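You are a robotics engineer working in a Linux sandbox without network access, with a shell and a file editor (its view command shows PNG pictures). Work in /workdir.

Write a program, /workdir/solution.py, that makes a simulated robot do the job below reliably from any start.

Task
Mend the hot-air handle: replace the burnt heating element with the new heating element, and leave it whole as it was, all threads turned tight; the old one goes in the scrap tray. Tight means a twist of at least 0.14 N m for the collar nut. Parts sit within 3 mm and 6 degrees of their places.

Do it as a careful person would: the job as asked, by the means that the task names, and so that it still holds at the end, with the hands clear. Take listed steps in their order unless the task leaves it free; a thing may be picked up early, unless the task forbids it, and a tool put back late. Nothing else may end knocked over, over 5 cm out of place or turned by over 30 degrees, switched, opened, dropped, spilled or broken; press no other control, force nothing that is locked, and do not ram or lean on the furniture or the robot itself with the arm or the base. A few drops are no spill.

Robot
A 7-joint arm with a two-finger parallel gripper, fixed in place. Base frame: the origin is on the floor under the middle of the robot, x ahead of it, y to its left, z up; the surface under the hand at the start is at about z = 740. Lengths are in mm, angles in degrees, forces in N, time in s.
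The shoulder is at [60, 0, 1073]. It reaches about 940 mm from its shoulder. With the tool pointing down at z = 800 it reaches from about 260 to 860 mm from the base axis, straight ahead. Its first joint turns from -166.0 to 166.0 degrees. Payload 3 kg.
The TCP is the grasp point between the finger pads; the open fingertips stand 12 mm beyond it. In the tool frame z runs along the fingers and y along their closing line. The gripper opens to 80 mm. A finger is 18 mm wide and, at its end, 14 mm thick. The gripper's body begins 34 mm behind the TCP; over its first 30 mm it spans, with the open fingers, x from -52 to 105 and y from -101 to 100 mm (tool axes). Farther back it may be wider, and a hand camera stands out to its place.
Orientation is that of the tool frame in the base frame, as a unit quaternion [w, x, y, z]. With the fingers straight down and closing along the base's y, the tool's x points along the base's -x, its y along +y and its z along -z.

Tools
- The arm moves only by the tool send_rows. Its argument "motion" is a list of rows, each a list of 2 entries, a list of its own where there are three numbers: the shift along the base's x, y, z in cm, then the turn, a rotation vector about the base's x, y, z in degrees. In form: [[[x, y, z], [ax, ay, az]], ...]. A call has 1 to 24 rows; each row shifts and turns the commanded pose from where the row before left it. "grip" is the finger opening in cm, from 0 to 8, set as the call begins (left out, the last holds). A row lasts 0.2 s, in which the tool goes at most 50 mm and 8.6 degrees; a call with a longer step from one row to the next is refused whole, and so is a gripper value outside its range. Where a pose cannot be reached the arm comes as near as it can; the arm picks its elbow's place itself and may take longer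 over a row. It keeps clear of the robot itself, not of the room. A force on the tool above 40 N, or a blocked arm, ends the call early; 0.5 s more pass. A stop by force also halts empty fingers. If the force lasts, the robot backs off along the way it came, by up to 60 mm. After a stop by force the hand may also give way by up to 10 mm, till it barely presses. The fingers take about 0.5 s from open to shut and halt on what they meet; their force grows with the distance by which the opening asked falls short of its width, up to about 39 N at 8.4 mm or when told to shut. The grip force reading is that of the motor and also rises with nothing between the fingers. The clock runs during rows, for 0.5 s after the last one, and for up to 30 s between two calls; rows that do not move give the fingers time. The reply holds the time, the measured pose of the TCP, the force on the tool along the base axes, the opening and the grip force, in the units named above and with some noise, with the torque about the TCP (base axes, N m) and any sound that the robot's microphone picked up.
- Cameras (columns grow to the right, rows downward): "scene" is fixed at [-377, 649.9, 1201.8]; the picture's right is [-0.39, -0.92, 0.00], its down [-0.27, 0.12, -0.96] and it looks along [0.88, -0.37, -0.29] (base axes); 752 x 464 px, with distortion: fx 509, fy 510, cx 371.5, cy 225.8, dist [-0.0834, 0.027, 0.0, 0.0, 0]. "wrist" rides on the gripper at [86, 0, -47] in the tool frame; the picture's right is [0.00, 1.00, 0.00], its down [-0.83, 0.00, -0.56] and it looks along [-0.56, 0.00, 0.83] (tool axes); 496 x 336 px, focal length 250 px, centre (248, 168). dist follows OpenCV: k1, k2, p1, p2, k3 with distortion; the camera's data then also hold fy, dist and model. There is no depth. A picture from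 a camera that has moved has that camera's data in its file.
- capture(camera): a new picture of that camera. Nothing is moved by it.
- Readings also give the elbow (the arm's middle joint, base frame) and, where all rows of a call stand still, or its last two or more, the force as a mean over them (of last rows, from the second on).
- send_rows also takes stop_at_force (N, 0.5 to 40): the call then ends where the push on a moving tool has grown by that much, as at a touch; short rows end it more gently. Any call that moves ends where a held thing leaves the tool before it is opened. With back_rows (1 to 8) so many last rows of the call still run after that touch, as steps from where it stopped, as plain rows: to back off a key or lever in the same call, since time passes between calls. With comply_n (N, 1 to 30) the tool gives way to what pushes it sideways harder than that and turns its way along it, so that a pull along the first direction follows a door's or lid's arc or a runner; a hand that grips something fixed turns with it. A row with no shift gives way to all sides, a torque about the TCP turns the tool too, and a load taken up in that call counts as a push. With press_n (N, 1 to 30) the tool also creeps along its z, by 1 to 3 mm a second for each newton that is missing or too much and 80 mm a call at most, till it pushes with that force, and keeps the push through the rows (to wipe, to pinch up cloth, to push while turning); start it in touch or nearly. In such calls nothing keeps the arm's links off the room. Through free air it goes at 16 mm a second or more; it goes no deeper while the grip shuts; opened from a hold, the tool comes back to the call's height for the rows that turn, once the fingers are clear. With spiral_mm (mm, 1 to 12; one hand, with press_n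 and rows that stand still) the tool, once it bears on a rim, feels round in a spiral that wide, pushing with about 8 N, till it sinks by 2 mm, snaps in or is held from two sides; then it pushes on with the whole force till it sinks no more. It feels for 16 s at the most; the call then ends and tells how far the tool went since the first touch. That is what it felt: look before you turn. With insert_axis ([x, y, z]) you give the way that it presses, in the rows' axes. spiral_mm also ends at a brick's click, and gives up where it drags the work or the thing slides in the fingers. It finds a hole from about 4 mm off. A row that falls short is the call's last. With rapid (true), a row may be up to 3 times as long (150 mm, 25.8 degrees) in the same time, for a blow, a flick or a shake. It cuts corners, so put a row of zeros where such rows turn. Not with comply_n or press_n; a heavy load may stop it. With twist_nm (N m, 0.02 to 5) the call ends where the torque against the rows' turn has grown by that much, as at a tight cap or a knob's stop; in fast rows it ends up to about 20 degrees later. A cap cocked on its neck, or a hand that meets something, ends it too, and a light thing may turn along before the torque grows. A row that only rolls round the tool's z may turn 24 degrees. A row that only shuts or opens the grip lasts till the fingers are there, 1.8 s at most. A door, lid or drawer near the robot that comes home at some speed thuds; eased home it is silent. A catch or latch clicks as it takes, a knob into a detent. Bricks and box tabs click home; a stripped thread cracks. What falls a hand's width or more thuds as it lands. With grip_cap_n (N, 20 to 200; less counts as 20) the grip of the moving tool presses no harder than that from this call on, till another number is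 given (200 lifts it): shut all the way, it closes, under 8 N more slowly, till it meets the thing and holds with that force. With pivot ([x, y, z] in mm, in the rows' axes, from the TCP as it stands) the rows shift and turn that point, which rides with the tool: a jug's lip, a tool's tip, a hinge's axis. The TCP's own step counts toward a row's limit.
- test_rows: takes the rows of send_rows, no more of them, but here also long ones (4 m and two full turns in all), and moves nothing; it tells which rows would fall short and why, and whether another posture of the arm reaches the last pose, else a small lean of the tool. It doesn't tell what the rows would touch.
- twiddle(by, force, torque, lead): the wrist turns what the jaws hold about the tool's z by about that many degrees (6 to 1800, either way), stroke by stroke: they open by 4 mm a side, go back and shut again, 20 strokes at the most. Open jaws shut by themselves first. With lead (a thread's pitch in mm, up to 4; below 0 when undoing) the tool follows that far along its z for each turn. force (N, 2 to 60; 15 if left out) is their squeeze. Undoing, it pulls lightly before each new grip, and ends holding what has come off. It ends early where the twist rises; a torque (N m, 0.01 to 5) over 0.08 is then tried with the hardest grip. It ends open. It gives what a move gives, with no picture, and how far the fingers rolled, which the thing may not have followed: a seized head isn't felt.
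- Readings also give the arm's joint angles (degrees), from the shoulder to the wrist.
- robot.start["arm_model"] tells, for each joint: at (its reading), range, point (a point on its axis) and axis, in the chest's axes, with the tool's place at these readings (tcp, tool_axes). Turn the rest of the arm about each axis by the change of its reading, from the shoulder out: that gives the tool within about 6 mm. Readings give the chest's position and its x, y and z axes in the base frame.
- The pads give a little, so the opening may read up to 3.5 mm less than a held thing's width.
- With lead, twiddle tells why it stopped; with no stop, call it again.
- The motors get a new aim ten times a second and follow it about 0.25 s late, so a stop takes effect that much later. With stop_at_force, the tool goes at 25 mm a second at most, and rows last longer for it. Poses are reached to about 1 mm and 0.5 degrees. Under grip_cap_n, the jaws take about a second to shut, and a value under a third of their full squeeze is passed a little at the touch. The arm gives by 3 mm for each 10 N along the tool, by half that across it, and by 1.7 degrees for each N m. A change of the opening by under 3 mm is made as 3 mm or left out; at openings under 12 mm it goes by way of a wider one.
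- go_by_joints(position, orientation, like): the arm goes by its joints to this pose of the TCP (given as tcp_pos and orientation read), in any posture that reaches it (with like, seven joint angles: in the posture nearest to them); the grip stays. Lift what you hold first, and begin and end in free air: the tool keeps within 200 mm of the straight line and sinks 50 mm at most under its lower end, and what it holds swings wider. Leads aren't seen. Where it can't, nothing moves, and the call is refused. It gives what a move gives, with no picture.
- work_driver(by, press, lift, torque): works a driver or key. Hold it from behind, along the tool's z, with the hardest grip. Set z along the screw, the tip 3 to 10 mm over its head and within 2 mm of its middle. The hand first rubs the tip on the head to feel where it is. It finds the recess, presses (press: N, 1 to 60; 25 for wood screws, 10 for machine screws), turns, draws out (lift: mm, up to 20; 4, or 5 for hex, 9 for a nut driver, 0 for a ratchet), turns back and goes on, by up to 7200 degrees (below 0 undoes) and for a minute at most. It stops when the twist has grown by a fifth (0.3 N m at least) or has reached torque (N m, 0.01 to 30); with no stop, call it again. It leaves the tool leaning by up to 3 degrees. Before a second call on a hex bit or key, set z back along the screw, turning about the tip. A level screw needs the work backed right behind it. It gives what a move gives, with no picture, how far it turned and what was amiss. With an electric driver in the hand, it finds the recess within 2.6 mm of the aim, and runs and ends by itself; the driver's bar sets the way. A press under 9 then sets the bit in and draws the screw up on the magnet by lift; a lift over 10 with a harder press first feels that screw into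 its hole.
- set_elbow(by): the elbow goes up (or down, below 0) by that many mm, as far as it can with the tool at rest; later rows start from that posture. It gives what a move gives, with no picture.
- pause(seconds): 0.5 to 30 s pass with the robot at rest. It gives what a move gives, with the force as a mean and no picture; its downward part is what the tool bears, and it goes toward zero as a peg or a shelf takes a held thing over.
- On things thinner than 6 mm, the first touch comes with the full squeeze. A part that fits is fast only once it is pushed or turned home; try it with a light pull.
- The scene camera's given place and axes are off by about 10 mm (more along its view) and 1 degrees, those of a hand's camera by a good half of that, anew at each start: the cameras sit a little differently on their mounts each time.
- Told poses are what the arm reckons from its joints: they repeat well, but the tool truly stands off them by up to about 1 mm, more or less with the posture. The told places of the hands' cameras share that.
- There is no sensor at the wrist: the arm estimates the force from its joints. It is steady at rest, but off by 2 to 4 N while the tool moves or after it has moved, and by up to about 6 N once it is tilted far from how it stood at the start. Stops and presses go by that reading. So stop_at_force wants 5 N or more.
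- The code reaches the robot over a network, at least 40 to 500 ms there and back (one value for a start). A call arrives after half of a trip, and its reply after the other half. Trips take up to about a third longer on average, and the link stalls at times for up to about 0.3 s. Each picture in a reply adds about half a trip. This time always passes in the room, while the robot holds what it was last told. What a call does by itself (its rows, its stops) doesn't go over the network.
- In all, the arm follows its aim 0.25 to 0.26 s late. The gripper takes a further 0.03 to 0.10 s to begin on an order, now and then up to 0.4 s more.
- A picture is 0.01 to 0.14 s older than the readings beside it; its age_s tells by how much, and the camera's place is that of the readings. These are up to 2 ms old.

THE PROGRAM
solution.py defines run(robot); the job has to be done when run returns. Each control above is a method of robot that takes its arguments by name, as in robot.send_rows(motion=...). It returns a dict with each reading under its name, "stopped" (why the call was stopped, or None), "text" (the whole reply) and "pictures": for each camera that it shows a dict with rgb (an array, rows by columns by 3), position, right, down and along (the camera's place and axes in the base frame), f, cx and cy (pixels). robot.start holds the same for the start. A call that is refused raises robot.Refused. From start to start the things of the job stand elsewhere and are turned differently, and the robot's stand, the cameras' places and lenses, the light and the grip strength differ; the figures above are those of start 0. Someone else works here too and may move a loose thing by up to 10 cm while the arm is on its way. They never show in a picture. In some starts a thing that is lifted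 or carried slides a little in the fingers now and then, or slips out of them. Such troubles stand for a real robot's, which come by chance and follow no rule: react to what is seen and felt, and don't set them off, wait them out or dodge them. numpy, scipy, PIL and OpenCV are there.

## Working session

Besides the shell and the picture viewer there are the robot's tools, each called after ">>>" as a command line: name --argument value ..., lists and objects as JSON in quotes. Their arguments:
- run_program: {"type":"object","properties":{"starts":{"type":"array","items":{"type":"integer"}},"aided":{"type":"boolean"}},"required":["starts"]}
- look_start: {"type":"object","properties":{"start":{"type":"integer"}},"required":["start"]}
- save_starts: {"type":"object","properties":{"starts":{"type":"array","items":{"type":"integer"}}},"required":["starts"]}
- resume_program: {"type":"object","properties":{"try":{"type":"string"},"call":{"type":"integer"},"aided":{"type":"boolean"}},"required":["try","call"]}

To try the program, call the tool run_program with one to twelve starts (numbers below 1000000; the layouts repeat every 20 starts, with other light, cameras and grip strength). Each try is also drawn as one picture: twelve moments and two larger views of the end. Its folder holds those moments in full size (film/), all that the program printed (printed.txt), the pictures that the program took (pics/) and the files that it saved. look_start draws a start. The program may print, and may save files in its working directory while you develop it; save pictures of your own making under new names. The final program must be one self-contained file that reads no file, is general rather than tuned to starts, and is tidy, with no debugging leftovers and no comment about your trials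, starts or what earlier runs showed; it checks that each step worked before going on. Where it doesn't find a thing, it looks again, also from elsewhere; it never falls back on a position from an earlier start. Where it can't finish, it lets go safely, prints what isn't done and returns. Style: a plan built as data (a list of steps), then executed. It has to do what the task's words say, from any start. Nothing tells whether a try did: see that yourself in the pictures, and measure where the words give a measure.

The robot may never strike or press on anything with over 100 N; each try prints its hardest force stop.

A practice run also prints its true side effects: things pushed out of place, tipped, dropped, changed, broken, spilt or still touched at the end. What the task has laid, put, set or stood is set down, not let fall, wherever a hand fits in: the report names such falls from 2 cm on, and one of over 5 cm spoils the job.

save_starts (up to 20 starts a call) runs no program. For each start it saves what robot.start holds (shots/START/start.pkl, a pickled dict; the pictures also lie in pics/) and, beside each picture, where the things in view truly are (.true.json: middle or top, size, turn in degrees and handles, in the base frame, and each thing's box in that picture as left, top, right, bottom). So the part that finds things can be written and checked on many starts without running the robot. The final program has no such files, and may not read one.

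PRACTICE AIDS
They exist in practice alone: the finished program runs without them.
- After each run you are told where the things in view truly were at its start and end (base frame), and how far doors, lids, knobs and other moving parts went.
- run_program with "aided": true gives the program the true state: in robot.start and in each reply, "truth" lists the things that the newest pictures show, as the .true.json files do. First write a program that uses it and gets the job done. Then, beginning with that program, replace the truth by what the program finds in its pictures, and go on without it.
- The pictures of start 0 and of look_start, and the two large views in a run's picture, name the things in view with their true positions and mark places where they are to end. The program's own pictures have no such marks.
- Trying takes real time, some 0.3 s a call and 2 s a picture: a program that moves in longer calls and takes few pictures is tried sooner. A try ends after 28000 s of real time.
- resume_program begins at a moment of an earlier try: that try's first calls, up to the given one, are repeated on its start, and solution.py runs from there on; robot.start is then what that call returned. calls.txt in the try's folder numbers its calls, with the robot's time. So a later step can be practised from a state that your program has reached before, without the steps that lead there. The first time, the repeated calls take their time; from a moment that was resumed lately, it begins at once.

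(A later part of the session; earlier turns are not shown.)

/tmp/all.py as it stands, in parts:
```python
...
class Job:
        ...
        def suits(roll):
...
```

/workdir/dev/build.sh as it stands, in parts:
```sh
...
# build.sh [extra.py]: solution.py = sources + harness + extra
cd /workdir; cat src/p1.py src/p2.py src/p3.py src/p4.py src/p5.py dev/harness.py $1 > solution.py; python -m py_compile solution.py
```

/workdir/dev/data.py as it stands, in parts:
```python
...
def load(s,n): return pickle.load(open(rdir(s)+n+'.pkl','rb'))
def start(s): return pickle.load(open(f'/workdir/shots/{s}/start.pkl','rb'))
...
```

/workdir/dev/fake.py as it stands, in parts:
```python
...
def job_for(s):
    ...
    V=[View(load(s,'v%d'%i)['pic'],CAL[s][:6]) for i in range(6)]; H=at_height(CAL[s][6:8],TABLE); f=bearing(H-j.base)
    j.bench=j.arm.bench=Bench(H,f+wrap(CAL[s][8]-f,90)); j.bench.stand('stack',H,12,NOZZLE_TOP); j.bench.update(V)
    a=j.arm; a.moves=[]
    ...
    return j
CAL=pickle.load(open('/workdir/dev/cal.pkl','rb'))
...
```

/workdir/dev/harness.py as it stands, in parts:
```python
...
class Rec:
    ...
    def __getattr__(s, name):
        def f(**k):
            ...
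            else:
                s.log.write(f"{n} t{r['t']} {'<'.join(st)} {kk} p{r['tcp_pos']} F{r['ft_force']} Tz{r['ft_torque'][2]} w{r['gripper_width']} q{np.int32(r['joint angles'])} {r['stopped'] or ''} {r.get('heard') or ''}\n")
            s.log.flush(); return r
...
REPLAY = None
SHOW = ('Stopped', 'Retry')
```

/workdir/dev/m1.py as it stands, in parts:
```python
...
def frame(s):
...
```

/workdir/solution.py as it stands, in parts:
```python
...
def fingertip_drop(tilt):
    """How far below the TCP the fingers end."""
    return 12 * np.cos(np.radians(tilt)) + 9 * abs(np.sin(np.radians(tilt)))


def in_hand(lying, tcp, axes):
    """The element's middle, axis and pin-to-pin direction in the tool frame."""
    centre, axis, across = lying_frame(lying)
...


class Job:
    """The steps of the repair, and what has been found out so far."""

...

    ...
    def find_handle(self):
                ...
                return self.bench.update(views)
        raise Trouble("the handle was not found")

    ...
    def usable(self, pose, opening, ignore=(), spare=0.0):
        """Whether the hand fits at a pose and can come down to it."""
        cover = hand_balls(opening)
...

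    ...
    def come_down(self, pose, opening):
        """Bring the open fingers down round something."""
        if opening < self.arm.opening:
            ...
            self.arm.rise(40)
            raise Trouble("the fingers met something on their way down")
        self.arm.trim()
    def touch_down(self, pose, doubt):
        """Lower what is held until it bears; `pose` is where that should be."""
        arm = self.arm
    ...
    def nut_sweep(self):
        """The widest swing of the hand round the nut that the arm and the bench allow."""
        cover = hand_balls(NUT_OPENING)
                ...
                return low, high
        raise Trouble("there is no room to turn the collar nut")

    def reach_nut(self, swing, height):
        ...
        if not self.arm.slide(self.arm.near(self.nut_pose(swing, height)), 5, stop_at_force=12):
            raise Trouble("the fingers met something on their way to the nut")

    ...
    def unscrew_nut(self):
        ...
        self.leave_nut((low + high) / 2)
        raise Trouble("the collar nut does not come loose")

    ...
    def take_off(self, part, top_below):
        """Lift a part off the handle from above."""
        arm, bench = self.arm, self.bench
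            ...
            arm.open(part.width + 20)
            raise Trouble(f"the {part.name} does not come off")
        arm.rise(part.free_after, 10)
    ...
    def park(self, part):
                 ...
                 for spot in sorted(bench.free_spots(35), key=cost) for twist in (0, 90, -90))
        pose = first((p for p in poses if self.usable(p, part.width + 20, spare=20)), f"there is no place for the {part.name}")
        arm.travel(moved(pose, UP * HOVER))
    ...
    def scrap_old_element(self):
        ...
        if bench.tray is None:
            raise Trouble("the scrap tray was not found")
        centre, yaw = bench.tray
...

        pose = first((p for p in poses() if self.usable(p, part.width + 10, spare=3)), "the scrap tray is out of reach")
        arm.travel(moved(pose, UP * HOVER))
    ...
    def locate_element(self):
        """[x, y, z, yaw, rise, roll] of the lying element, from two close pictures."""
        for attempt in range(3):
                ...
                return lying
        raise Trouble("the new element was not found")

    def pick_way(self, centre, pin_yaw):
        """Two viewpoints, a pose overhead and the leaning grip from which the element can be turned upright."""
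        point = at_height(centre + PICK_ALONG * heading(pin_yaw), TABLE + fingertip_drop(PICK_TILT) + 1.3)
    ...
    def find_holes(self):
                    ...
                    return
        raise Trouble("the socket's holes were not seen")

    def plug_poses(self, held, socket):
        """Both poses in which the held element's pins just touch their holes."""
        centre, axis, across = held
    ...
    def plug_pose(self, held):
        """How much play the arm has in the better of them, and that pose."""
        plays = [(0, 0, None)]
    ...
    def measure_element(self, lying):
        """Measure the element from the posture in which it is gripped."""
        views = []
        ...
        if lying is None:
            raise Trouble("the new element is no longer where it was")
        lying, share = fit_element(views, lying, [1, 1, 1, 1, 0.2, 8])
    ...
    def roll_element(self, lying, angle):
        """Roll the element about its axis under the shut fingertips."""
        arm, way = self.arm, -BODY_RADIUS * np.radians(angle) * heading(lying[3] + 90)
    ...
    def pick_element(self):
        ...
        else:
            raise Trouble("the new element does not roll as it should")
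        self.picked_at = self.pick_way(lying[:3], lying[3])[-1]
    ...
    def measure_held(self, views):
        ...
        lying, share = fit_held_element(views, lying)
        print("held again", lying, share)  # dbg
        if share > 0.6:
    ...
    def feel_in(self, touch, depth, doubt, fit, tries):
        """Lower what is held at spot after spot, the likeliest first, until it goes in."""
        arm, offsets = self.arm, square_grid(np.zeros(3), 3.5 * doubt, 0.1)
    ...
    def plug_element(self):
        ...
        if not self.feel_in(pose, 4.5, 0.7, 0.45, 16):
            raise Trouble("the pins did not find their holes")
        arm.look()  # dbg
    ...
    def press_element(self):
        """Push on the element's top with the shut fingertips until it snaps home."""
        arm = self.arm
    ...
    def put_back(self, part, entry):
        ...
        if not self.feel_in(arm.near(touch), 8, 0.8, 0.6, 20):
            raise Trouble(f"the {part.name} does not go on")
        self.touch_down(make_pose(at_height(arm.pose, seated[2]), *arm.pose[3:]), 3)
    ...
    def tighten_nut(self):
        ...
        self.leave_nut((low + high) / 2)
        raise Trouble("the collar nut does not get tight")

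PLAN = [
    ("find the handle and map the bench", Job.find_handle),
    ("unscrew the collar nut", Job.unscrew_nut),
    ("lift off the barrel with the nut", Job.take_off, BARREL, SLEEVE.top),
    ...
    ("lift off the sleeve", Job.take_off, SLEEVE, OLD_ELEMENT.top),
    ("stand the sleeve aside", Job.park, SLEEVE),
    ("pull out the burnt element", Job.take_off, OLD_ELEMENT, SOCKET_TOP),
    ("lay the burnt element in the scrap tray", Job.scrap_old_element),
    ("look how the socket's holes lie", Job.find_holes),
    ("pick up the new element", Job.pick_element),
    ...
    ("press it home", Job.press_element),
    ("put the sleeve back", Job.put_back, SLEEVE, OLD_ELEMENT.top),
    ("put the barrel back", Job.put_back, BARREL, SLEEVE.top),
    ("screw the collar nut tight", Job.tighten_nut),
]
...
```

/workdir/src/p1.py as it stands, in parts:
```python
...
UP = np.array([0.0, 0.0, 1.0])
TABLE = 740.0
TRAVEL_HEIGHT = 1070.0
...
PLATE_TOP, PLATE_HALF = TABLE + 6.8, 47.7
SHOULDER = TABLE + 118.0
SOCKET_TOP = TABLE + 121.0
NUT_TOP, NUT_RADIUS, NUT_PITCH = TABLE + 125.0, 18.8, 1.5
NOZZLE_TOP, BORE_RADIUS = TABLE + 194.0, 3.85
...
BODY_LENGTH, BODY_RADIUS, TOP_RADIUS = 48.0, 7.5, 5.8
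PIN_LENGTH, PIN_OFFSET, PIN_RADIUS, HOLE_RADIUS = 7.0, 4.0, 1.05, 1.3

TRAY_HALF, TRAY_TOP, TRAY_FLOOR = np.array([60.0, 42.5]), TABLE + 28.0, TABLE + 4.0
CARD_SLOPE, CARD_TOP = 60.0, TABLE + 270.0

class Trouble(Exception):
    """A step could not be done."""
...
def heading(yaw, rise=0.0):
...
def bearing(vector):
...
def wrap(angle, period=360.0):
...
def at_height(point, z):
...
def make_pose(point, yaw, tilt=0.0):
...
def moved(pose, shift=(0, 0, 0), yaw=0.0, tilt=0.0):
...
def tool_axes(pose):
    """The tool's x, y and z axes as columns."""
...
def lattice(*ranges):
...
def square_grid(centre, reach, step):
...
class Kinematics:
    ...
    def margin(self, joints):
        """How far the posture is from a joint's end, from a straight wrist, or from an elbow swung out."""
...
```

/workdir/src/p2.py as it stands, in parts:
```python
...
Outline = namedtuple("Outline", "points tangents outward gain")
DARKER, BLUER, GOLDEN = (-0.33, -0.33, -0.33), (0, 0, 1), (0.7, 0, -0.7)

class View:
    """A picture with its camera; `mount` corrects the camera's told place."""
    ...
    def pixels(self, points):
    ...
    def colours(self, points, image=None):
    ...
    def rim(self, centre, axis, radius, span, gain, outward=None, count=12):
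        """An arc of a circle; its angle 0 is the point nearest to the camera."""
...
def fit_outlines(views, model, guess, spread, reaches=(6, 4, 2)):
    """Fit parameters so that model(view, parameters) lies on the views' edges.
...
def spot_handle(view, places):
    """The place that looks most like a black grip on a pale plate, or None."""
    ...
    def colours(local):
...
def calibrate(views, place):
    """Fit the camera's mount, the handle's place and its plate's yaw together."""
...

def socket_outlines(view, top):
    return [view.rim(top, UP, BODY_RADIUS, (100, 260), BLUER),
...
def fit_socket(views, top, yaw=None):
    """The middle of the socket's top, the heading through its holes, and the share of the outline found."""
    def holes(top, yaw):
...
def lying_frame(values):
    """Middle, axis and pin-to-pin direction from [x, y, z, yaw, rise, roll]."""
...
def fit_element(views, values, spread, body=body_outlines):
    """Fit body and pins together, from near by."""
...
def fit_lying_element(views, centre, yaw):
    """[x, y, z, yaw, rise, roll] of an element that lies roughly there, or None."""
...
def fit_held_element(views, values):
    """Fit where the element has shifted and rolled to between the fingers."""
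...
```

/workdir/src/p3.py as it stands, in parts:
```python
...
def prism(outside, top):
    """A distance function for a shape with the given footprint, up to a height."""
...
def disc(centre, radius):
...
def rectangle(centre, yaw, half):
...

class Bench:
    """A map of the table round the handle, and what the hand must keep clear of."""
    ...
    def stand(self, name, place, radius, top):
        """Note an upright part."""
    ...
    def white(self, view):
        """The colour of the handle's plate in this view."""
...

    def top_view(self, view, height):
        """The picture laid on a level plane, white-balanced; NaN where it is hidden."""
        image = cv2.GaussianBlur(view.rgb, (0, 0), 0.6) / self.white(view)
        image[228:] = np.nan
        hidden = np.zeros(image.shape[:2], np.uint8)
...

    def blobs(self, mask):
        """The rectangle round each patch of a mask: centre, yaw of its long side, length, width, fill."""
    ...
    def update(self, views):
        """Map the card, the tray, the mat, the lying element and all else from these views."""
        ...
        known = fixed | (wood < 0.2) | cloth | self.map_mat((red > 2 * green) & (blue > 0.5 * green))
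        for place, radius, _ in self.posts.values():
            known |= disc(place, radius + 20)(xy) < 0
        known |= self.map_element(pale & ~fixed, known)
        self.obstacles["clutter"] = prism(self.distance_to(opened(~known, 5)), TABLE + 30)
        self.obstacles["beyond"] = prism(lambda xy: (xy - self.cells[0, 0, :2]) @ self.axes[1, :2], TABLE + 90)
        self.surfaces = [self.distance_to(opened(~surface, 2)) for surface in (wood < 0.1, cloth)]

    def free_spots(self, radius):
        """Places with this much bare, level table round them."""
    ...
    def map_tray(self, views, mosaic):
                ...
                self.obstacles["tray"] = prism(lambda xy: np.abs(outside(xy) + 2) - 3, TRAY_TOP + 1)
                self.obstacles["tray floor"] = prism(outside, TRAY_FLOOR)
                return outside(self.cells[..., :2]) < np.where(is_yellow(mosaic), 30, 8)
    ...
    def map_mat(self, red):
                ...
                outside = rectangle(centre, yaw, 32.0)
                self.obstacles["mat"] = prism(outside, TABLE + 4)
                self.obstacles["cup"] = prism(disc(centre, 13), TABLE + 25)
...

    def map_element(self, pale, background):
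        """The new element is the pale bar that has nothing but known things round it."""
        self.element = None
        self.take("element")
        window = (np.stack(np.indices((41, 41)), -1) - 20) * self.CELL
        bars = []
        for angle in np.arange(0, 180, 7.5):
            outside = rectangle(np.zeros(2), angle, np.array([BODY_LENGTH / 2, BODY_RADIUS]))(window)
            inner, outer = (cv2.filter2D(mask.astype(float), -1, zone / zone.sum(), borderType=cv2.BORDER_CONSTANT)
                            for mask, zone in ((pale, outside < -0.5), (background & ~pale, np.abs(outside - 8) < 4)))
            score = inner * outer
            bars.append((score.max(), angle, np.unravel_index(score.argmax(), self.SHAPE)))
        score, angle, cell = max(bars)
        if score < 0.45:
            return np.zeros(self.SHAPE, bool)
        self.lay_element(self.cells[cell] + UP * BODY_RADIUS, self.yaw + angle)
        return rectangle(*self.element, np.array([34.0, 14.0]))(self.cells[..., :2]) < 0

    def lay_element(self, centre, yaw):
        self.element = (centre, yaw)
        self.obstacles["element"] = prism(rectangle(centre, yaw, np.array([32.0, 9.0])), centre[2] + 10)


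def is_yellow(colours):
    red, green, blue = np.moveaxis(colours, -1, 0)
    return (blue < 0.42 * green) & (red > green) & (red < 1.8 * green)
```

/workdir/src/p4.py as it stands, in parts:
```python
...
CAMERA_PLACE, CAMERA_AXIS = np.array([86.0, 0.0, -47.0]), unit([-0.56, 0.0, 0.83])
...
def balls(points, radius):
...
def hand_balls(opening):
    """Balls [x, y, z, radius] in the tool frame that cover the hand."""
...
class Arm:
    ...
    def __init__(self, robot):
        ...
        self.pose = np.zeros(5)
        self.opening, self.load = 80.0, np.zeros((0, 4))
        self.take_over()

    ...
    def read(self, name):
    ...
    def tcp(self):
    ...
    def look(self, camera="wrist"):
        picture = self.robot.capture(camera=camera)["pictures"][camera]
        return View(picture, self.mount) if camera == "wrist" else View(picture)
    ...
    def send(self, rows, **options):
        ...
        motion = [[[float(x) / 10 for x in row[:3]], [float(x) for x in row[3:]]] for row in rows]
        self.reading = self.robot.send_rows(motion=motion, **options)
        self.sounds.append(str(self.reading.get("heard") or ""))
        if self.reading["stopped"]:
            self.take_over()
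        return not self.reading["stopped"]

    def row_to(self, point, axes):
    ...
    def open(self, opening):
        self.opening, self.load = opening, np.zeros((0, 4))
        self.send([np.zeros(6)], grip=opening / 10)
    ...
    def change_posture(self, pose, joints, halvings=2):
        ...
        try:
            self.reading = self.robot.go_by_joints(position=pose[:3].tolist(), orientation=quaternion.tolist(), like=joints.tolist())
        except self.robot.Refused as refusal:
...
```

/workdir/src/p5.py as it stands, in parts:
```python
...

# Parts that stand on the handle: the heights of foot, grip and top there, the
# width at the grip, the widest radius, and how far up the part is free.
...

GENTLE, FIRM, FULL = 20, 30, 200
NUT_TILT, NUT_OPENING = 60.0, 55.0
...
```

View /workdir/dev/m0.png

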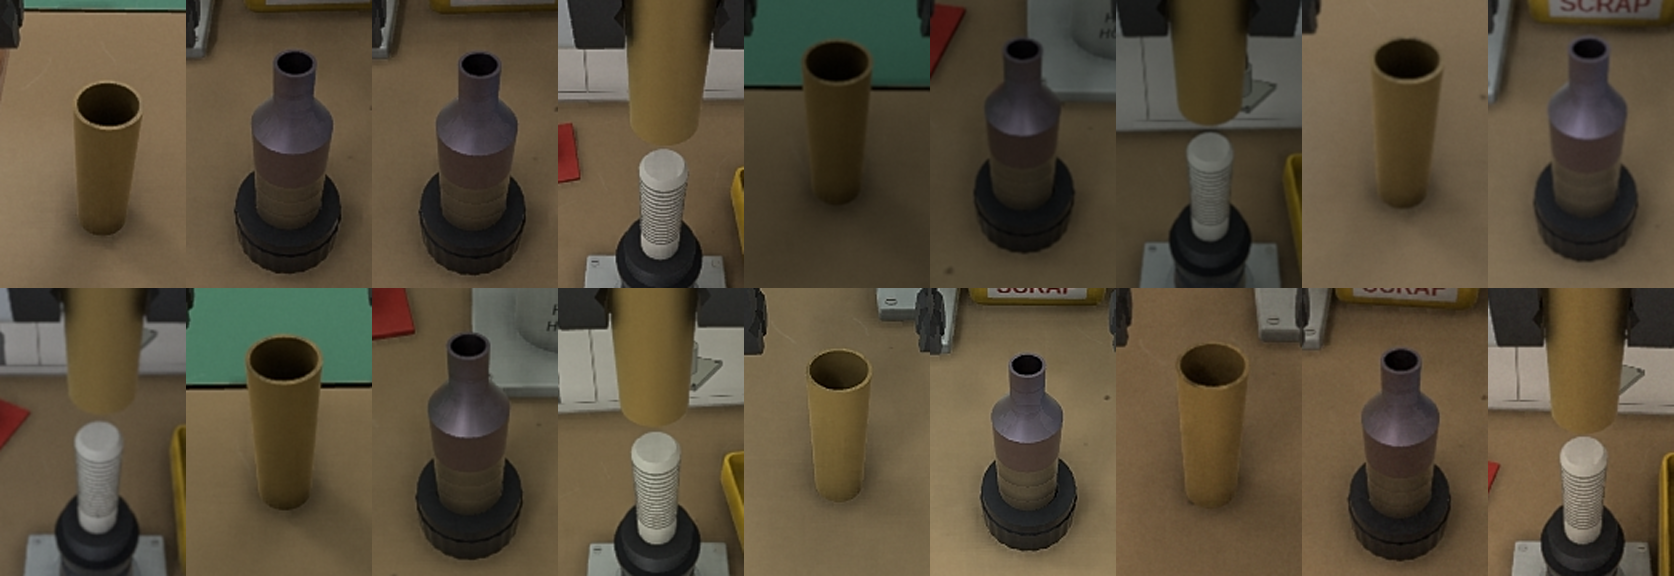

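```bash
cd /workdir; python - <<'E'
def sub(f,a,b):
    s=open(f).read(); assert s.count(a)==1,(f,a,s.count(a)); open(f,'w').write(s.replace(a,b))
sub('src/p1.py','''TRAY_HALF, TRAY_TOP''','''# The parts that stand on the handle. `seat` is the height of the foot there; `grip` counts from the foot.
# `radius` is the widest, `bore` the hole at the top; `colours` bounds the logarithms of G, R/G and B/G, white being 0.
Part = namedtuple("Part", "name seat length grip width radius bore colours")
BARREL = Part("barrel", SHOULDER, 76.0, 46.0, 22.0, 19.5, BORE_RADIUS, ((-4, -0.15, -0.2), (-0.2, 0.35, 0.3)))
SLEEVE = Part("sleeve", SHOULDER, 54.0, 37.0, 18.0, 9.5, 8.0, ((-4, 0.08, -0.9), (0.3, 0.4, -0.37)))
OLD_ELEMENT = Part("old element", SOCKET_TOP - PIN_LENGTH, 55.0, 41.0, 15.0, 8.0, 0.0, ((-4, 0.08, -0.27), (-0.75, 0.4, 0.05)))
NEW_ELEMENT = OLD_ELEMENT._replace(name="new element")

TRAY_HALF, TRAY_TOP''')
f='src/p3.py'
sub(f,'''    def top_view(self, view, height):
        """The picture laid on a level plane, white-balanced; NaN where it is hidden."""
        image = cv2.GaussianBlur(view.rgb, (0, 0), 0.6) / self.white(view)
''','''    def balanced(self, view, blur=0.6):
        return cv2.GaussianBlur(view.rgb, (0, 0), blur) / self.white(view)

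    def top_view(self, view, height, image=None):
        """The picture, or an image made from it, laid on a level plane; NaN where it is hidden."""
        image = self.balanced(view) if image is None else image.copy()
''')
sub(f,'''        window = (np.stack(np.indices((41, 41)), -1) - 20) * self.CELL
        bars = []
        for angle in np.arange(0, 180, 7.5):
            outside = rectangle(np.zeros(2), angle, np.array([BODY_LENGTH / 2, BODY_RADIUS]))(window)
            inner, outer = (cv2.filter2D(mask.astype(float), -1, zone / zone.sum(), borderType=cv2.BORDER_CONSTANT)
                            for mask, zone in ((pale, outside < -0.5), (background & ~pale, np.abs(outside - 8) < 4)))
            score = inner * outer
            bars.append((score.max(), angle, np.unravel_index(score.argmax(), self.SHAPE)))
        score, angle, cell = max(bars)
        if score < 0.45:
            return np.zeros(self.SHAPE, bool)
        self.lay_element(self.cells[cell] + UP * BODY_RADIUS, self.yaw + angle)
''','''        score, cell, yaw = max(self.match(pale, background & ~pale, yaw, [(0, BODY_LENGTH, 2 * BODY_RADIUS)])
                               for yaw in np.arange(0, 180, 7.5))
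        if score < 0.45:
            return np.zeros(self.SHAPE, bool)
        self.lay_element(self.cells[cell] + UP * BODY_RADIUS, yaw)
''')
sub(f,'''    def map_element(self''','''    def match(self, inside, around, yaw, bars):
        """How well and at which cell a shape fits two maps; its bars are (middle, length, width) along the yaw."""
        window = (np.stack(np.indices((51, 51)), -1) - 25) * self.CELL @ self.axes[:, :2]
        outside = np.min([rectangle(middle * heading(yaw), yaw, np.array([length, width]) / 2)(window)
                          for middle, length, width in bars], 0)
        inner, outer = (cv2.filter2D(np.float32(layer), -1, zone / zone.sum(), borderType=cv2.BORDER_CONSTANT)
                        for layer, zone in ((inside, outside < -0.5), (around, np.abs(outside - 8) < 4)))
        score = inner * outer
        return score.max(), np.unravel_index(score.argmax(), self.SHAPE), yaw

    def coloured(self, view, part):
        red, green, blue = np.moveaxis(np.log(self.balanced(view, 1.0) + 0.01), -1, 0)
        return cv2.inRange(np.dstack([green, red - green, blue - green]), *part.colours)

    def find_part(self, part, before, after):
        """Where a lost part has turned up between two sets of views, or None."""
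        fresh = [(self.coloured(new, part) > cv2.dilate(self.coloured(old, part), None)).astype(np.float32)
                 for old, new in zip(before, after)]

        def layer(height):
            layers = np.array([self.top_view(view, TABLE + height, np.dstack([mask] * 3))[..., 0] for view, mask in zip(after, fresh)])
            return np.nansum(layers, 0) / np.maximum(np.isfinite(layers).sum(0), 2)

        upright = np.min([layer(height) for height in (14, 30, 46)], 0)
        finds = [(*self.match(upright, 1 - upright, 0, [(0, part.width - 4, part.width - 4)])[:2], None, 0)]
        flat = layer(part.radius * 0.8 + 2)
        if part is BARREL:
            for nut, yaw in lattice([-26, -16, -6, 4], np.arange(0, 360, 10)):
                finds.append((*self.match(flat, 1 - flat, yaw, [(-9, 58, 22), (28, 20, 10), (nut, 19, 37)]), nut))
        else:
            finds += [(*self.match(flat, 1 - flat, yaw, [(0, 50, part.width)]), 0) for yaw in np.arange(0, 180, 7.5)]
        score, cell, yaw, nut = max(finds, key=lambda find: find[0])
        print("found", part.name, round(score, 2), "standing", round(finds[0][0], 2), "lying", round(max(f[0] for f in finds[1:]), 2), self.cells[cell], yaw, nut)  # dbg
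        return Find(self.cells[cell], yaw, nut) if score > 0.3 else None

    def map_element(self''')
sub(f,'''class Bench:''','''# A part on the table: its middle, its heading (None while it stands), and how far along it the collar nut is.
Find = namedtuple("Find", "place yaw nut")


class Bench:''')
s=open('src/p5.py').read(); a=s.index('# Parts that stand on the handle'); b=s.index('GENTLE, FIRM'); open('src/p5.py','w').write(s[:a]+s[b:])
E
cd dev; cat > h4.py <<'E'
from ut import *
def V(x): v=View.__new__(View); v.__dict__=x; return v
D=[{k:([V(x) for x in v] if k in('V','V0','W') else v) for k,v in d.items()} for d in pickle.load(open('/tmp/drops.pkl','rb'))]
import builtins
def print(*a): builtins.print(*a,end=' ')
import fake; fake.print=print
if __name__=='__main__':
  for d in D:
    b=Bench(d['H'],d['yaw']); part,name={1:(BARREL,'steel barrel'),2:(SLEEVE,'mica sleeve'),3:(OLD_ELEMENT,'burnt heating element')}[d['k']]
    b.stand('stack',d['H'],12,912 if d['k']<3 else 861); t=d['T'].get(name); nut=d['T'].get('collar nut'); t0=time.time()
    print(d['s']); f=b.find_part(part,d['W'],d['V'])
    builtins.print('| true',t and (t['centre'],t['yaw']+90,t.get('tilt')), (np.round((np.array(nut['centre'])-t['centre'])[:2]@heading(f.yaw or 0)[:2]) if d['k']==1 and t and f else ''),round(time.time()-t0,1))
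E
python h4.py
```

```text
Traceback (most recent call last):
  File "/workdir/dev/h4.py", line 1, in <module>
    from ut import *
  File "/workdir/dev/ut.py", line 1, in <module>
    from fake import *
  File "/workdir/dev/fake.py", line 4, in <module>
    exec(''.join(open(f'/workdir/src/p{i}.py').read() for i in (1,2,3,4,5)))
    ~~~~^^^^^^^^^^^^^^^^^^^^^^^^^^^^^^^^^^^^^^^^^^^^^^^^^^^^^^^^^^^^^^^^^^^^
  File "<string>", line 1430, in <module>
AttributeError: 'Part' object has no attribute 'top'
```

```bash
cd /workdir; cp -r src /workdir/dev/src_ctx4a; python - <<'E'
def sub(f,a,b):
    s=open(f).read(); assert s.count(a)==1,(f,a,s.count(a)); open(f,'w').write(s.replace(a,b))
f='src/p2.py'
sub(f,'''def socket_outlines''','''def fit_bore(view, top, radius):
    """The middle of the dark hole in a standing part's top, if it is near there."""
    def model(view, xy):
        return [view.rim(at_height(xy, top[2]), UP, radius, (0, 340), DARKER, count=18)]

    fits = [fit_outlines([view], model, guess[:2], np.array([5.0, 5.0]), (6, 3, 2)) for guess in square_grid(top, 5, 5)]
    xy, share = max(fits, key=lambda fit: fit[1] - np.linalg.norm(fit[0] - top[:2]) / 100)
    print("bore", xy - top[:2], round(share, 2))  # dbg
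    return at_height(xy, top[2]) if share > 0.6 else None


def socket_outlines''')

f='src/p3.py'
s=open(f).read()
a=s.index('# A part on the table'); b=s.index('    def blobs')
s=s[:a]+'''# A part on its side: the middle of its axis, the heading of its foot, and where along that it may be gripped.
Lying = namedtuple("Lying", "part centre yaw holds", defaults=[(0, 8, -8, 15, -15)])


class Bench:
    """A map of the table round the handle, and what the hand must keep clear of."""

    CELL, FIRST, SHAPE = 2.0, np.array([-260.0, -300.0]), (280, 330)

    def __init__(self, handle, yaw, views):
        self.handle, self.yaw, self.first_views = handle, yaw, views
        self.axes = np.array([heading(yaw), heading(yaw + 90)])
        self.local = np.stack(np.indices(self.SHAPE), -1) * self.CELL + self.FIRST
        self.cells = handle + self.local @ self.axes
        self.plate = rectangle(handle, yaw, PLATE_HALF + 0.5)
        self.obstacles = {"plate": prism(self.plate, PLATE_TOP), "stand": prism(disc(handle, 28), TABLE + 42),
                          "grip": prism(disc(handle, 21), SOCKET_TOP + 6)}
        self.white = np.nanmedian([self.plate_colour(view) for view in views], 0)
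        self.posts, self.lying, self.tray = {}, {}, None
        self.stand("stack", handle, 12, NOZZLE_TOP)
        self.update(views)

    def stand(self, name, place, radius, top):
        """Note something upright."""
        self.take(name)
        self.posts[name] = (place, radius, top)
        self.obstacles[name] = prism(disc(place, radius), top)

    def lay(self, lying):
        """Note a part on its side."""
        part = lying.part
        self.take(part.name)
        self.lying[part.name] = lying
        outside = rectangle(lying.centre, lying.yaw, np.array([part.length / 2 + 4, part.radius + 1]))
        self.obstacles[part.name] = prism(outside, lying.centre[2] + part.radius + 2)

    def take(self, name):
        for notes in (self.posts, self.lying, self.obstacles):
            notes.pop(name, None)

    def clearance(self, points, ignore=()):
        return np.min([distance(points) for name, distance in self.obstacles.items() if name not in ignore], 0)

    def floor(self, place):
        """The height of what a thing at this place rests on."""
        tops = {"plate": PLATE_TOP, "tray floor": TRAY_FLOOR, "mat": MAT_TOP}
        below = at_height(place, TABLE)[None]
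        return max([TABLE] + [top for name, top in tops.items() if name in self.obstacles and self.obstacles[name](below) < 0])

    def plate_colour(self, view):
        return np.nanmedian(view.colours(view.rim(at_height(self.handle, PLATE_TOP), UP, 38, (-100, 100), None).points), 0)

    def balanced(self, view, blur=0.6):
        return cv2.GaussianBlur(view.rgb, (0, 0), blur) / np.float32(self.white)

    def top_view(self, view, height, image=None):
        """The picture, or an image made from it, laid on a level plane; NaN where it is hidden."""
        image = self.balanced(view) if image is None else image.copy()
        image[FINGER_ROW:] = np.nan
        hidden = np.zeros(image.shape[:2], np.uint8)
        for place, radius, top in [(self.handle, 26, SOCKET_TOP + 6), *self.posts.values()]:
            hull = np.vstack([view.rim(at_height(place, z), UP, radius + 2, (0, 330), None).points
                              for z in np.linspace(TABLE, top + 2, 8)])
            hull = hull[(hull - view.place) @ view.axes[:, 2] > 10]
            if len(hull):
                cv2.fillConvexPoly(hidden, cv2.convexHull(view.pixels(hull).clip(-2e3, 2e3).astype(np.int32)), 1)
        image[hidden > 0] = np.nan
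        return view.colours(self.cells + UP * (height - TABLE), image)

'''+s[b:]
s=s.replace('''        for place, radius, _ in self.posts.values():
            known |= disc(place, radius + 20)(xy) < 0
        known |= self.map_element(pale & ~fixed, known)
''','''        for place, radius, _ in self.posts.values():
            known |= disc(place, radius + 20)(xy) < 0
        self.map_element(pale & ~fixed, known)
        for part, centre, yaw, _ in self.lying.values():
            known |= rectangle(centre, yaw, np.array([part.length / 2, part.radius]))(xy) < 0.8 * part.radius
''')
s=s.replace("prism(outside, TABLE + 4)","prism(outside, MAT_TOP)")
a=s.index('    def coloured'); b=s.index('def is_yellow')
s=s[:a]+'''    def map_element(self, pale, background):
        """The new element is the pale bar that has nothing but known things round it."""
        self.take(NEW_ELEMENT.name)
        score, cell, yaw = max(self.match(pale, background & ~pale, yaw, [(0, BODY_LENGTH, 2 * BODY_RADIUS)])
                               for yaw in np.arange(0, 180, 7.5))
        if score > 0.4:
            self.lay(Lying(NEW_ELEMENT, at_height(self.cells[cell], self.floor(self.cells[cell]) + BODY_RADIUS), yaw))

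    def coloured(self, view, part):
        """An image that is 1 where the picture has the part's colours."""
        red, green, blue = np.moveaxis(np.log(self.balanced(view, 1.0) + 0.01), -1, 0)
        return np.dstack([cv2.inRange(np.dstack([green, red - green, blue - green]), *part.colours) / np.float32(255)] * 3)

    def find_part(self, part, views):
        """Note a lost part, standing or lying, where its colours show and did not show at first."""
        masks = [(self.coloured(new, part), cv2.dilate(self.coloured(old, part), None)) for new, old in zip(views, self.first_views)]

        def layer(height):
            fresh = np.array([self.top_view(new, TABLE + height, now) * (1 - np.nan_to_num(old.colours(self.cells + UP * height, then)))
                              for new, old, (now, then) in zip(views, self.first_views, masks)])[..., 0]
            return np.nansum(fresh, 0) / np.maximum(np.isfinite(fresh).sum(0), 2)

        upright, flat = np.min([layer(height) for height in (14, 30, 46)], 0), layer(0.8 * part.radius + 2)
        standing, foot, _ = self.match(upright, 1 - upright, 0, [(0, part.width - 4, part.width - 4)])
        if part is BARREL:
            score, cell, yaw, nut = max((*self.match(flat, 1 - flat, yaw, [(9, 58, 22), (-28, 20, 10), (nut, 19, 37)]), nut)
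                                        for nut, yaw in lattice(range(-8, 29, 6), range(0, 360, 10)))
            holds = (min(nut - 24, -8),)
        else:
            score, cell, yaw = max(self.match(flat, 1 - flat, yaw, [(0, 50, part.width)]) for yaw in np.arange(0, 180, 7.5))
            holds = Lying._field_defaults["holds"]
        print("found", part.name, "standing", round(standing, 2), self.cells[foot], "lying", round(score, 2), self.cells[cell], yaw, holds)  # dbg
        if part.bore and standing > max(score, 0.3):
            self.stand(part.name, self.cells[foot], part.radius, self.floor(self.cells[foot]) + part.length)
        elif score > 0.3:
            self.lay(Lying(part, at_height(self.cells[cell], self.floor(self.cells[cell]) + 0.9 * part.radius), yaw, holds))

    def tray_is_there(self, view):
        """Whether a picture from over the tray shows it where it was mapped."""
        layer, outside = self.top_view(view, TRAY_TOP), rectangle(*self.tray, TRAY_HALF)(self.cells[..., :2])
        yellow, seen = is_yellow(layer), np.isfinite(layer[..., 0])
        inner, outer = (yellow[seen & zone].mean() for zone in (outside < 0, np.abs(outside - 20) < 10))
        print("tray", round(inner, 2), round(outer, 2))  # dbg
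        return inner > 0.6 and outer < 0.1

    def tray_holds(self, view, part):
        """Whether a picture from over the tray shows the part in it."""
        layer = self.top_view(view, TRAY_FLOOR + part.radius, self.coloured(view, part))[..., 0]
        area = np.nansum(layer[rectangle(*self.tray, TRAY_HALF)(self.cells[..., :2]) < -3]) * self.CELL ** 2
        print("in tray", round(area))  # dbg
        return area > 0.3 * part.length * part.width


'''+s[b:]
open(f,'w').write(s)
sub('src/p1.py',"CARD_SLOPE, CARD_TOP = 60.0, TABLE + 270.0","MAT_TOP, CARD_SLOPE, CARD_TOP = TABLE + 4.0, 60.0, TABLE + 270.0")
sub('src/p2.py',"DARKER, BLUER, GOLDEN =","FINGER_ROW = 228  # the wrist camera sees the fingers from this row on\nDARKER, BLUER, GOLDEN =")

f='src/p4.py'
sub(f,"self.opening, self.load = 80.0, np.zeros((0, 4))\n        self.take_over()","self.opening, self.held, self.load = 80.0, None, np.zeros((0, 4))\n        self.take_over()")
sub(f,'''        self.reading = self.robot.send_rows(motion=motion, **options)
        self.sounds.append(str(self.reading.get("heard") or ""))
        if self.reading["stopped"]:
            self.take_over()
        return not self.reading["stopped"]
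''','''        return self.heed(self.robot.send_rows(motion=motion, **options))

    def heed(self, reading):
        """Take in the reply to a move; returns False if the move was stopped."""
        self.reading = reading
        self.sounds += str(reading.get("heard") or "").replace(",", " ").split()
        if reading["stopped"]:
            self.take_over()
        if self.held and self.width < self.opening - 4:
            part = self.held
            self.open(part.width + 20)
            raise Trouble(f"the {part.name} has slipped out of the fingers")
        return not reading["stopped"]
''')
sub(f,'''        self.opening, self.load = opening, np.zeros((0, 4))''','''        self.opening, self.held, self.load = opening, None, np.zeros((0, 4))''')
sub(f,"            self.reading = self.robot.go_by_joints(","            reading = self.robot.go_by_joints(")
sub(f,'''        if self.reading["stopped"]:
            self.take_over()
            raise Trouble(f"the arm was stopped ({self.reading['stopped']})")''','''        if not self.heed(reading):
            raise Trouble(f"the arm was stopped ({reading['stopped']})")''')
E
cat > src/p5.py <<'E'
# ---------------------------------------------------------------- the job

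# Views of the bench: ahead of the handle, to its left, height, and yaw, as seen from the robot.
SURVEY = [(-110, 0, 1070, 0), (-40, 120, 1050, -55), (-40, -120, 1050, 55),
          (0, 0, 975, 70), (0, 0, 975, 0), (0, 0, 975, -70)]
SURVEY_SHIFTS = (0, 70, -70)

GENTLE, FIRM, FULL = 20, 30, 200
HOVER = 50.0
NUT_TILT, NUT_OPENING, NUT_TWIST = 60.0, 55.0, 0.22
PICK_TILT, PICK_ALONG, PICK_OPENING, PICK_ROLL = -45.0, 4.0, 26.0, 48.0
HANDLE = ("grip", "stack")


def first(candidates, trouble):
    for candidate in candidates:
        return candidate
    raise Trouble(trouble)


def fingertip_drop(tilt):
    """How far below the TCP the fingers end."""
    return 12 * np.cos(np.radians(tilt)) + 9 * abs(np.sin(np.radians(tilt)))


def in_hand(element, tcp, axes):
    """The element's middle, axis and pin-to-pin direction in the tool frame."""
    centre, axis, across = lying_frame(element)
    return (centre - tcp) @ axes, axis @ axes, across @ axes


def lying_grip(lying, hold, yaw, tilt, lift=0.0):
    """The pose that grips a lying part with the fingertips just over what it lies on."""
    height = max(TABLE, lying.centre[2] - lying.part.radius - 2) + fingertip_drop(tilt) + 1.3 + lift
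    return make_pose(at_height(lying.centre + hold * heading(lying.yaw), height), lying.yaw + yaw, tilt)


class Job:
    """The steps of the repair, and what has been found out so far."""

    def __init__(self, robot):
        self.robot, self.arm = robot, Arm(robot)
        self.base = at_height(self.arm.kinematics.shoulder, TABLE)
        self.bench = self.holes = self.taken_from = None
        self.on_handle, self.turned = {BARREL, SLEEVE, OLD_ELEMENT}, 0

    # ---- looking

    def searching_views(self):
        for camera in ("scene", "wrist"):
            yield View(self.robot.start["pictures"][camera])
        for facing in (0, 45, 90, 135, -45, -90, -135):
            self.arm.travel(make_pose(at_height(self.base + 450 * heading(facing), TRAVEL_HEIGHT + 80), facing))
            yield self.arm.look()
            yield self.arm.look("scene")

    def survey_view(self, handle, ahead, left, height, yaw):
        facing = bearing(handle - self.base)
        point = at_height(handle + ahead * heading(facing) + left * heading(facing + 90), height)
        self.arm.travel(make_pose(point, facing + yaw))
        return self.arm.look()

    def find_handle(self):
        places = square_grid(self.base, 860, 6)
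        places = places[np.abs(np.linalg.norm(places - self.base, axis=1) - 590) < 270]
        for view in self.searching_views():
            place = spot_handle(view, places)
            if place is not None:
                views = [self.survey_view(place, *SURVEY[0])]
                place = spot_handle(views[0], square_grid(place, 120, 3))
            if place is None:
                continue
            views += [self.survey_view(place, *where) for where in SURVEY[1:]]
            mount, handle, yaw, share = calibrate(views, place)
            if share > 0.6:
                facing = bearing(handle - self.base)
                self.arm.mount = mount
                self.arm.bench = self.bench = Bench(handle, facing + wrap(yaw - facing, 90), views)
                return
        raise Trouble("the handle was not found")

    def survey(self, shift=0, lost=None):
        """Map the bench anew, from the first viewpoints or from beside them."""
        views = [self.survey_view(self.bench.handle, ahead, left + shift, *rest) for ahead, left, *rest in SURVEY]
        if lost:
            self.bench.find_part(lost, views)
        self.bench.update(views)

    def look_for(self, part):
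        """Search the bench for a part that is not where it was; one that is nowhere there is on the handle."""
        self.bench.take(part.name)
        for shift in SURVEY_SHIFTS:
            self.survey(shift, part)
            if part.name in self.bench.obstacles:
                return
        self.restack(self.on_handle | {part})

    def look_at(self, points, yaw, leeway, ignore, tilt=0):
        """A close picture of some points, taken as nearly as may be toward the given heading; or None."""
        middle, cover = np.mean(points, 0), self.arm.cover
        options = lattice([120, 160, 210, 270], range(-leeway, leeway + 1, 15), [-20, 0, 20, 35])
        for distance, twist, lean in sorted(options, key=lambda o: o[0] + 0.7 * abs(o[1]) + abs(o[2] - tilt)):
            pose = make_pose(middle, yaw + twist, lean)
            axes = tool_axes(pose)
            pose[:3] -= axes @ (CAMERA_PLACE + CAMERA_AXIS * distance)
            rays = np.linspace(points, np.tile(pose[:3] + axes @ CAMERA_PLACE, (len(points), 1)), 40)[2:].reshape(-1, 3)
            if (self.arm.room(pose, cover) > 12 and self.bench.clearance(rays, ignore).min() > 0
                    and self.arm.entry(pose, cover)):
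                self.arm.travel(pose)
                return self.arm.look()
        return None

    # ---- gripping and setting down

    def usable(self, pose, opening, ignore=(), spare=0.0):
        """Whether the hand fits at a pose and can come down to it."""
        cover = hand_balls(opening)
        return (self.arm.room(pose, cover, ignore) >= spare
                and self.arm.reaches([moved(pose, UP * HOVER), pose], cover, ignore) is not None)

    def hover(self, pose, opening):
        if opening < self.arm.opening:
            self.arm.open(opening)
        self.arm.travel(moved(pose, UP * HOVER))
        self.arm.open(opening)

    def descend(self, pose):
        """Bring the open fingers down round something."""
        if not self.arm.slide(self.arm.near(pose), 5, stop_at_force=10):
            raise Trouble("the fingers met something on their way down")
        self.arm.trim()

    def grip(self, width, force, name):
        if abs(self.arm.close(force) - width) > 1.9:
            self.arm.open(width + 16)
            raise Trouble(f"the {name} was not between the fingers")

    def take(self, part, force=GENTLE):
        """Shut the fingers on a part, and note where it came from."""
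        self.grip(part.width, force, part.name)
        self.bench.take(part.name)
        self.arm.held, self.taken_from = part, self.arm.pose.copy()

    def touch_down(self, pose, doubt):
        """Lower what is held until it bears; `pose` is where that should be."""
        arm = self.arm
        pose = arm.near(pose)
        if arm.slide(moved(pose, UP * doubt), 4, stop_at_force=7):
            return not arm.slide(moved(pose, -UP * (doubt + 3)), 0.7, stop_at_force=5)
        return True

    def set_down(self, pose, doubt, opening):
        """Carry what is held to a pose, and let it go once it bears there."""
        self.arm.travel(moved(pose, UP * HOVER))
        self.arm.look()  # dbg
        if not self.touch_down(pose, doubt):
            raise Trouble(f"the {self.arm.held.name} found nothing to rest on")
        print("touch", self.arm.tcp - pose[:3])  # dbg
        self.arm.open(opening)

    def feel_in(self, touch, depth, doubt, fit, tries):
        """Lower what is held at spot after spot, the likeliest first, until it goes in."""
        arm, offsets = self.arm, square_grid(np.zeros(3), 3.5 * doubt, 0.1)
        belief = np.exp(-0.5 * (np.linalg.norm(offsets, axis=1) / doubt) ** 2)
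        above = touch[2] + 2.5
        if not arm.slide(moved(touch, UP * 2.5), 2, stop_at_force=6):
            above = arm.tcp[2] + 3
            arm.go(make_pose(at_height(touch, above), *touch[3:]), 5)
        errors = [arm.tcp - arm.pose[:3]]
        for _ in range(tries):
            aim = moved(touch, (offsets[belief.argmax()] - np.mean(errors[-4:], 0)) * [1, 1, 0])
            arm.go(make_pose(at_height(aim, above), *touch[3:]), 5)
            errors.append(arm.tcp - arm.pose[:3])
            if arm.slide(moved(aim, -UP * depth), 0.6, stop_at_force=5):
                print("in", arm.tcp - touch[:3])  # dbg
                return True
            print("miss", arm.tcp - touch[:3], offsets[belief.argmax()], errors[-1])  # dbg
            missed = np.linalg.norm((offsets + touch[:3] - arm.tcp)[:, :2], axis=1)
            belief *= 1 - 0.9 * np.exp(-(missed / fit) ** 4)
            arm.go(make_pose(at_height(arm.tcp, above), *touch[3:]), 5)
        return False

    def get_clear(self):
        """After trouble: back away, and set down what is still held."""
        arm, part = self.arm, self.arm.held
        arm.take_over()
        if arm.pose[2] < TRAVEL_HEIGHT - 70:
            arm.slide(moved(arm.pose, 60 * UP if part else 15 * UP - 50 * tool_axes(arm.pose)[:, 2]), 5, stop_at_force=25)
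        if part and self.taken_from is None:
            self.park(part)
        elif part:
            self.set_down(self.taken_from, 8, part.width + 12)
            arm.rise(HOVER)
        arm.withdraw()

    # ---- the collar nut

    def nut_pose(self, swing, height):
        facing = bearing(self.bench.handle - self.base)
        return self.arm.near(make_pose(at_height(self.bench.handle, height), facing + swing, NUT_TILT))

    def nut_standoff(self, swing):
        pose = self.nut_pose(swing, NUT_TOP + 15)
        return moved(pose, -70 * tool_axes(pose)[:, 2])

    def nut_sweep(self):
        """The widest swing of the hand round the nut that the arm and the bench allow."""
        cover = hand_balls(NUT_OPENING)
        for low, high in ((35, 135), (40, 120), (45, 105), (55, 100), (-110, -45)):
            middle = self.nut_pose((low + high) / 2, NUT_TOP - 5)
            ends = (self.arm.reaches([self.nut_standoff((low + high) / 2), middle, moved(middle, yaw=side * (high - low) / 2)],
                                     cover, HANDLE) for side in (-1, 1))
            if all(joints is not None and self.arm.kinematics.margin(joints) > 20 for joints in ends):
                return low, high
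        raise Trouble("there is no room to turn the collar nut")

    def reach_nut(self, swing, height):
        self.arm.travel(self.nut_standoff(swing))
        self.arm.open(NUT_OPENING)
        if not self.arm.slide(self.nut_pose(swing, height), 5, stop_at_force=12):
            raise Trouble("the fingers met something on their way to the nut")

    def grip_nut(self, swing, height, force):
        self.arm.go(self.nut_pose(swing, height))
        self.arm.trim()
        self.grip(2 * NUT_RADIUS - 0.6, force, "collar nut")

    def leave_nut(self, swing):
        self.arm.go(self.nut_pose(swing, self.arm.pose[2]))
        self.arm.go(self.nut_standoff(swing), 15)

    def unscrew_nut(self):
        """Turn the nut stroke by stroke until a light pull lifts it."""
        arm, (low, high) = self.arm, self.nut_sweep()
        height, rise = NUT_TOP - 5.5, NUT_PITCH * (high - low) / 360
        self.reach_nut((low + high) / 2, height)
        for _ in range(2000 // (high - low)):
            self.grip_nut(low, height, FIRM)
            arm.slide(moved(arm.pose, UP * rise, high - low))
            height, before = min(height + rise, NUT_TOP), arm.tcp[2]
            arm.slide(moved(arm.pose, UP * 3.5))
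            free = arm.tcp[2] - before > 2
            arm.slide(moved(arm.pose, -UP * 3.5))
            arm.open(NUT_OPENING)
            if free:
                self.turned = 0
                return self.leave_nut((low + high) / 2)
        raise Trouble("the collar nut does not come loose")

    def tighten_nut(self):
        """Turn the nut stroke by stroke until the hand feels it hold against the turn."""
        arm, (low, high) = self.arm, self.nut_sweep()
        twists = [0]

        def height():
            return NUT_TOP - 0.5 - min(NUT_PITCH * self.turned / 360, 5)

        self.reach_nut((low + high) / 2, height())
        while twists[-1] < NUT_TWIST and len(twists) < 2200 / (high - low):
            self.grip_nut(high, height(), FIRM if twists[-1] > 0.1 or self.turned > 900 else GENTLE)
            arm.slide(moved(arm.pose, -UP * 1.5))
            arm.slide(moved(arm.pose, -UP * NUT_PITCH * (high - low) / 360, low - high))
            self.turned, gripped = self.turned + high - low, arm.read("ft_torque")[2]
            arm.open(NUT_OPENING)
            twists.append(gripped - arm.read("ft_torque")[2])
        print("twists", self.turned, *np.round(twists, 2))  # dbg
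        self.leave_nut((low + high) / 2)
        arm.look()  # dbg
        if twists[-1] < NUT_TWIST:
            raise Trouble("the collar nut does not get tight")
        if self.turned < 720:
            self.unscrew_nut()
            raise Trouble("the collar nut got tight too early")

    # ---- parts that stand

    def restack(self, parts):
        self.on_handle = parts
        self.bench.stand("stack", self.bench.handle, 12, max([SOCKET_TOP] + [part.seat + part.length for part in parts]))

    def upright_pose(self, point, opening, ignore):
        """A pose with the fingers straight down at a point."""
        poses = (make_pose(point, self.bench.yaw + twist, tilt) for tilt in (0,) for twist in (0, 30, -30, 60, -60, 90, -90, 135, -135, 180))
        return first((pose for pose in poses if self.usable(pose, opening, ignore, 1)), "there is no room for the hand")

    def carry_upright(self, part):
        self.arm.load = balls(lattice([0], [0], np.linspace(0, part.grip - 4, 5)), part.radius)

    def take_off(self, part):
        """Lift a part off the handle from above."""
        arm = self.arm
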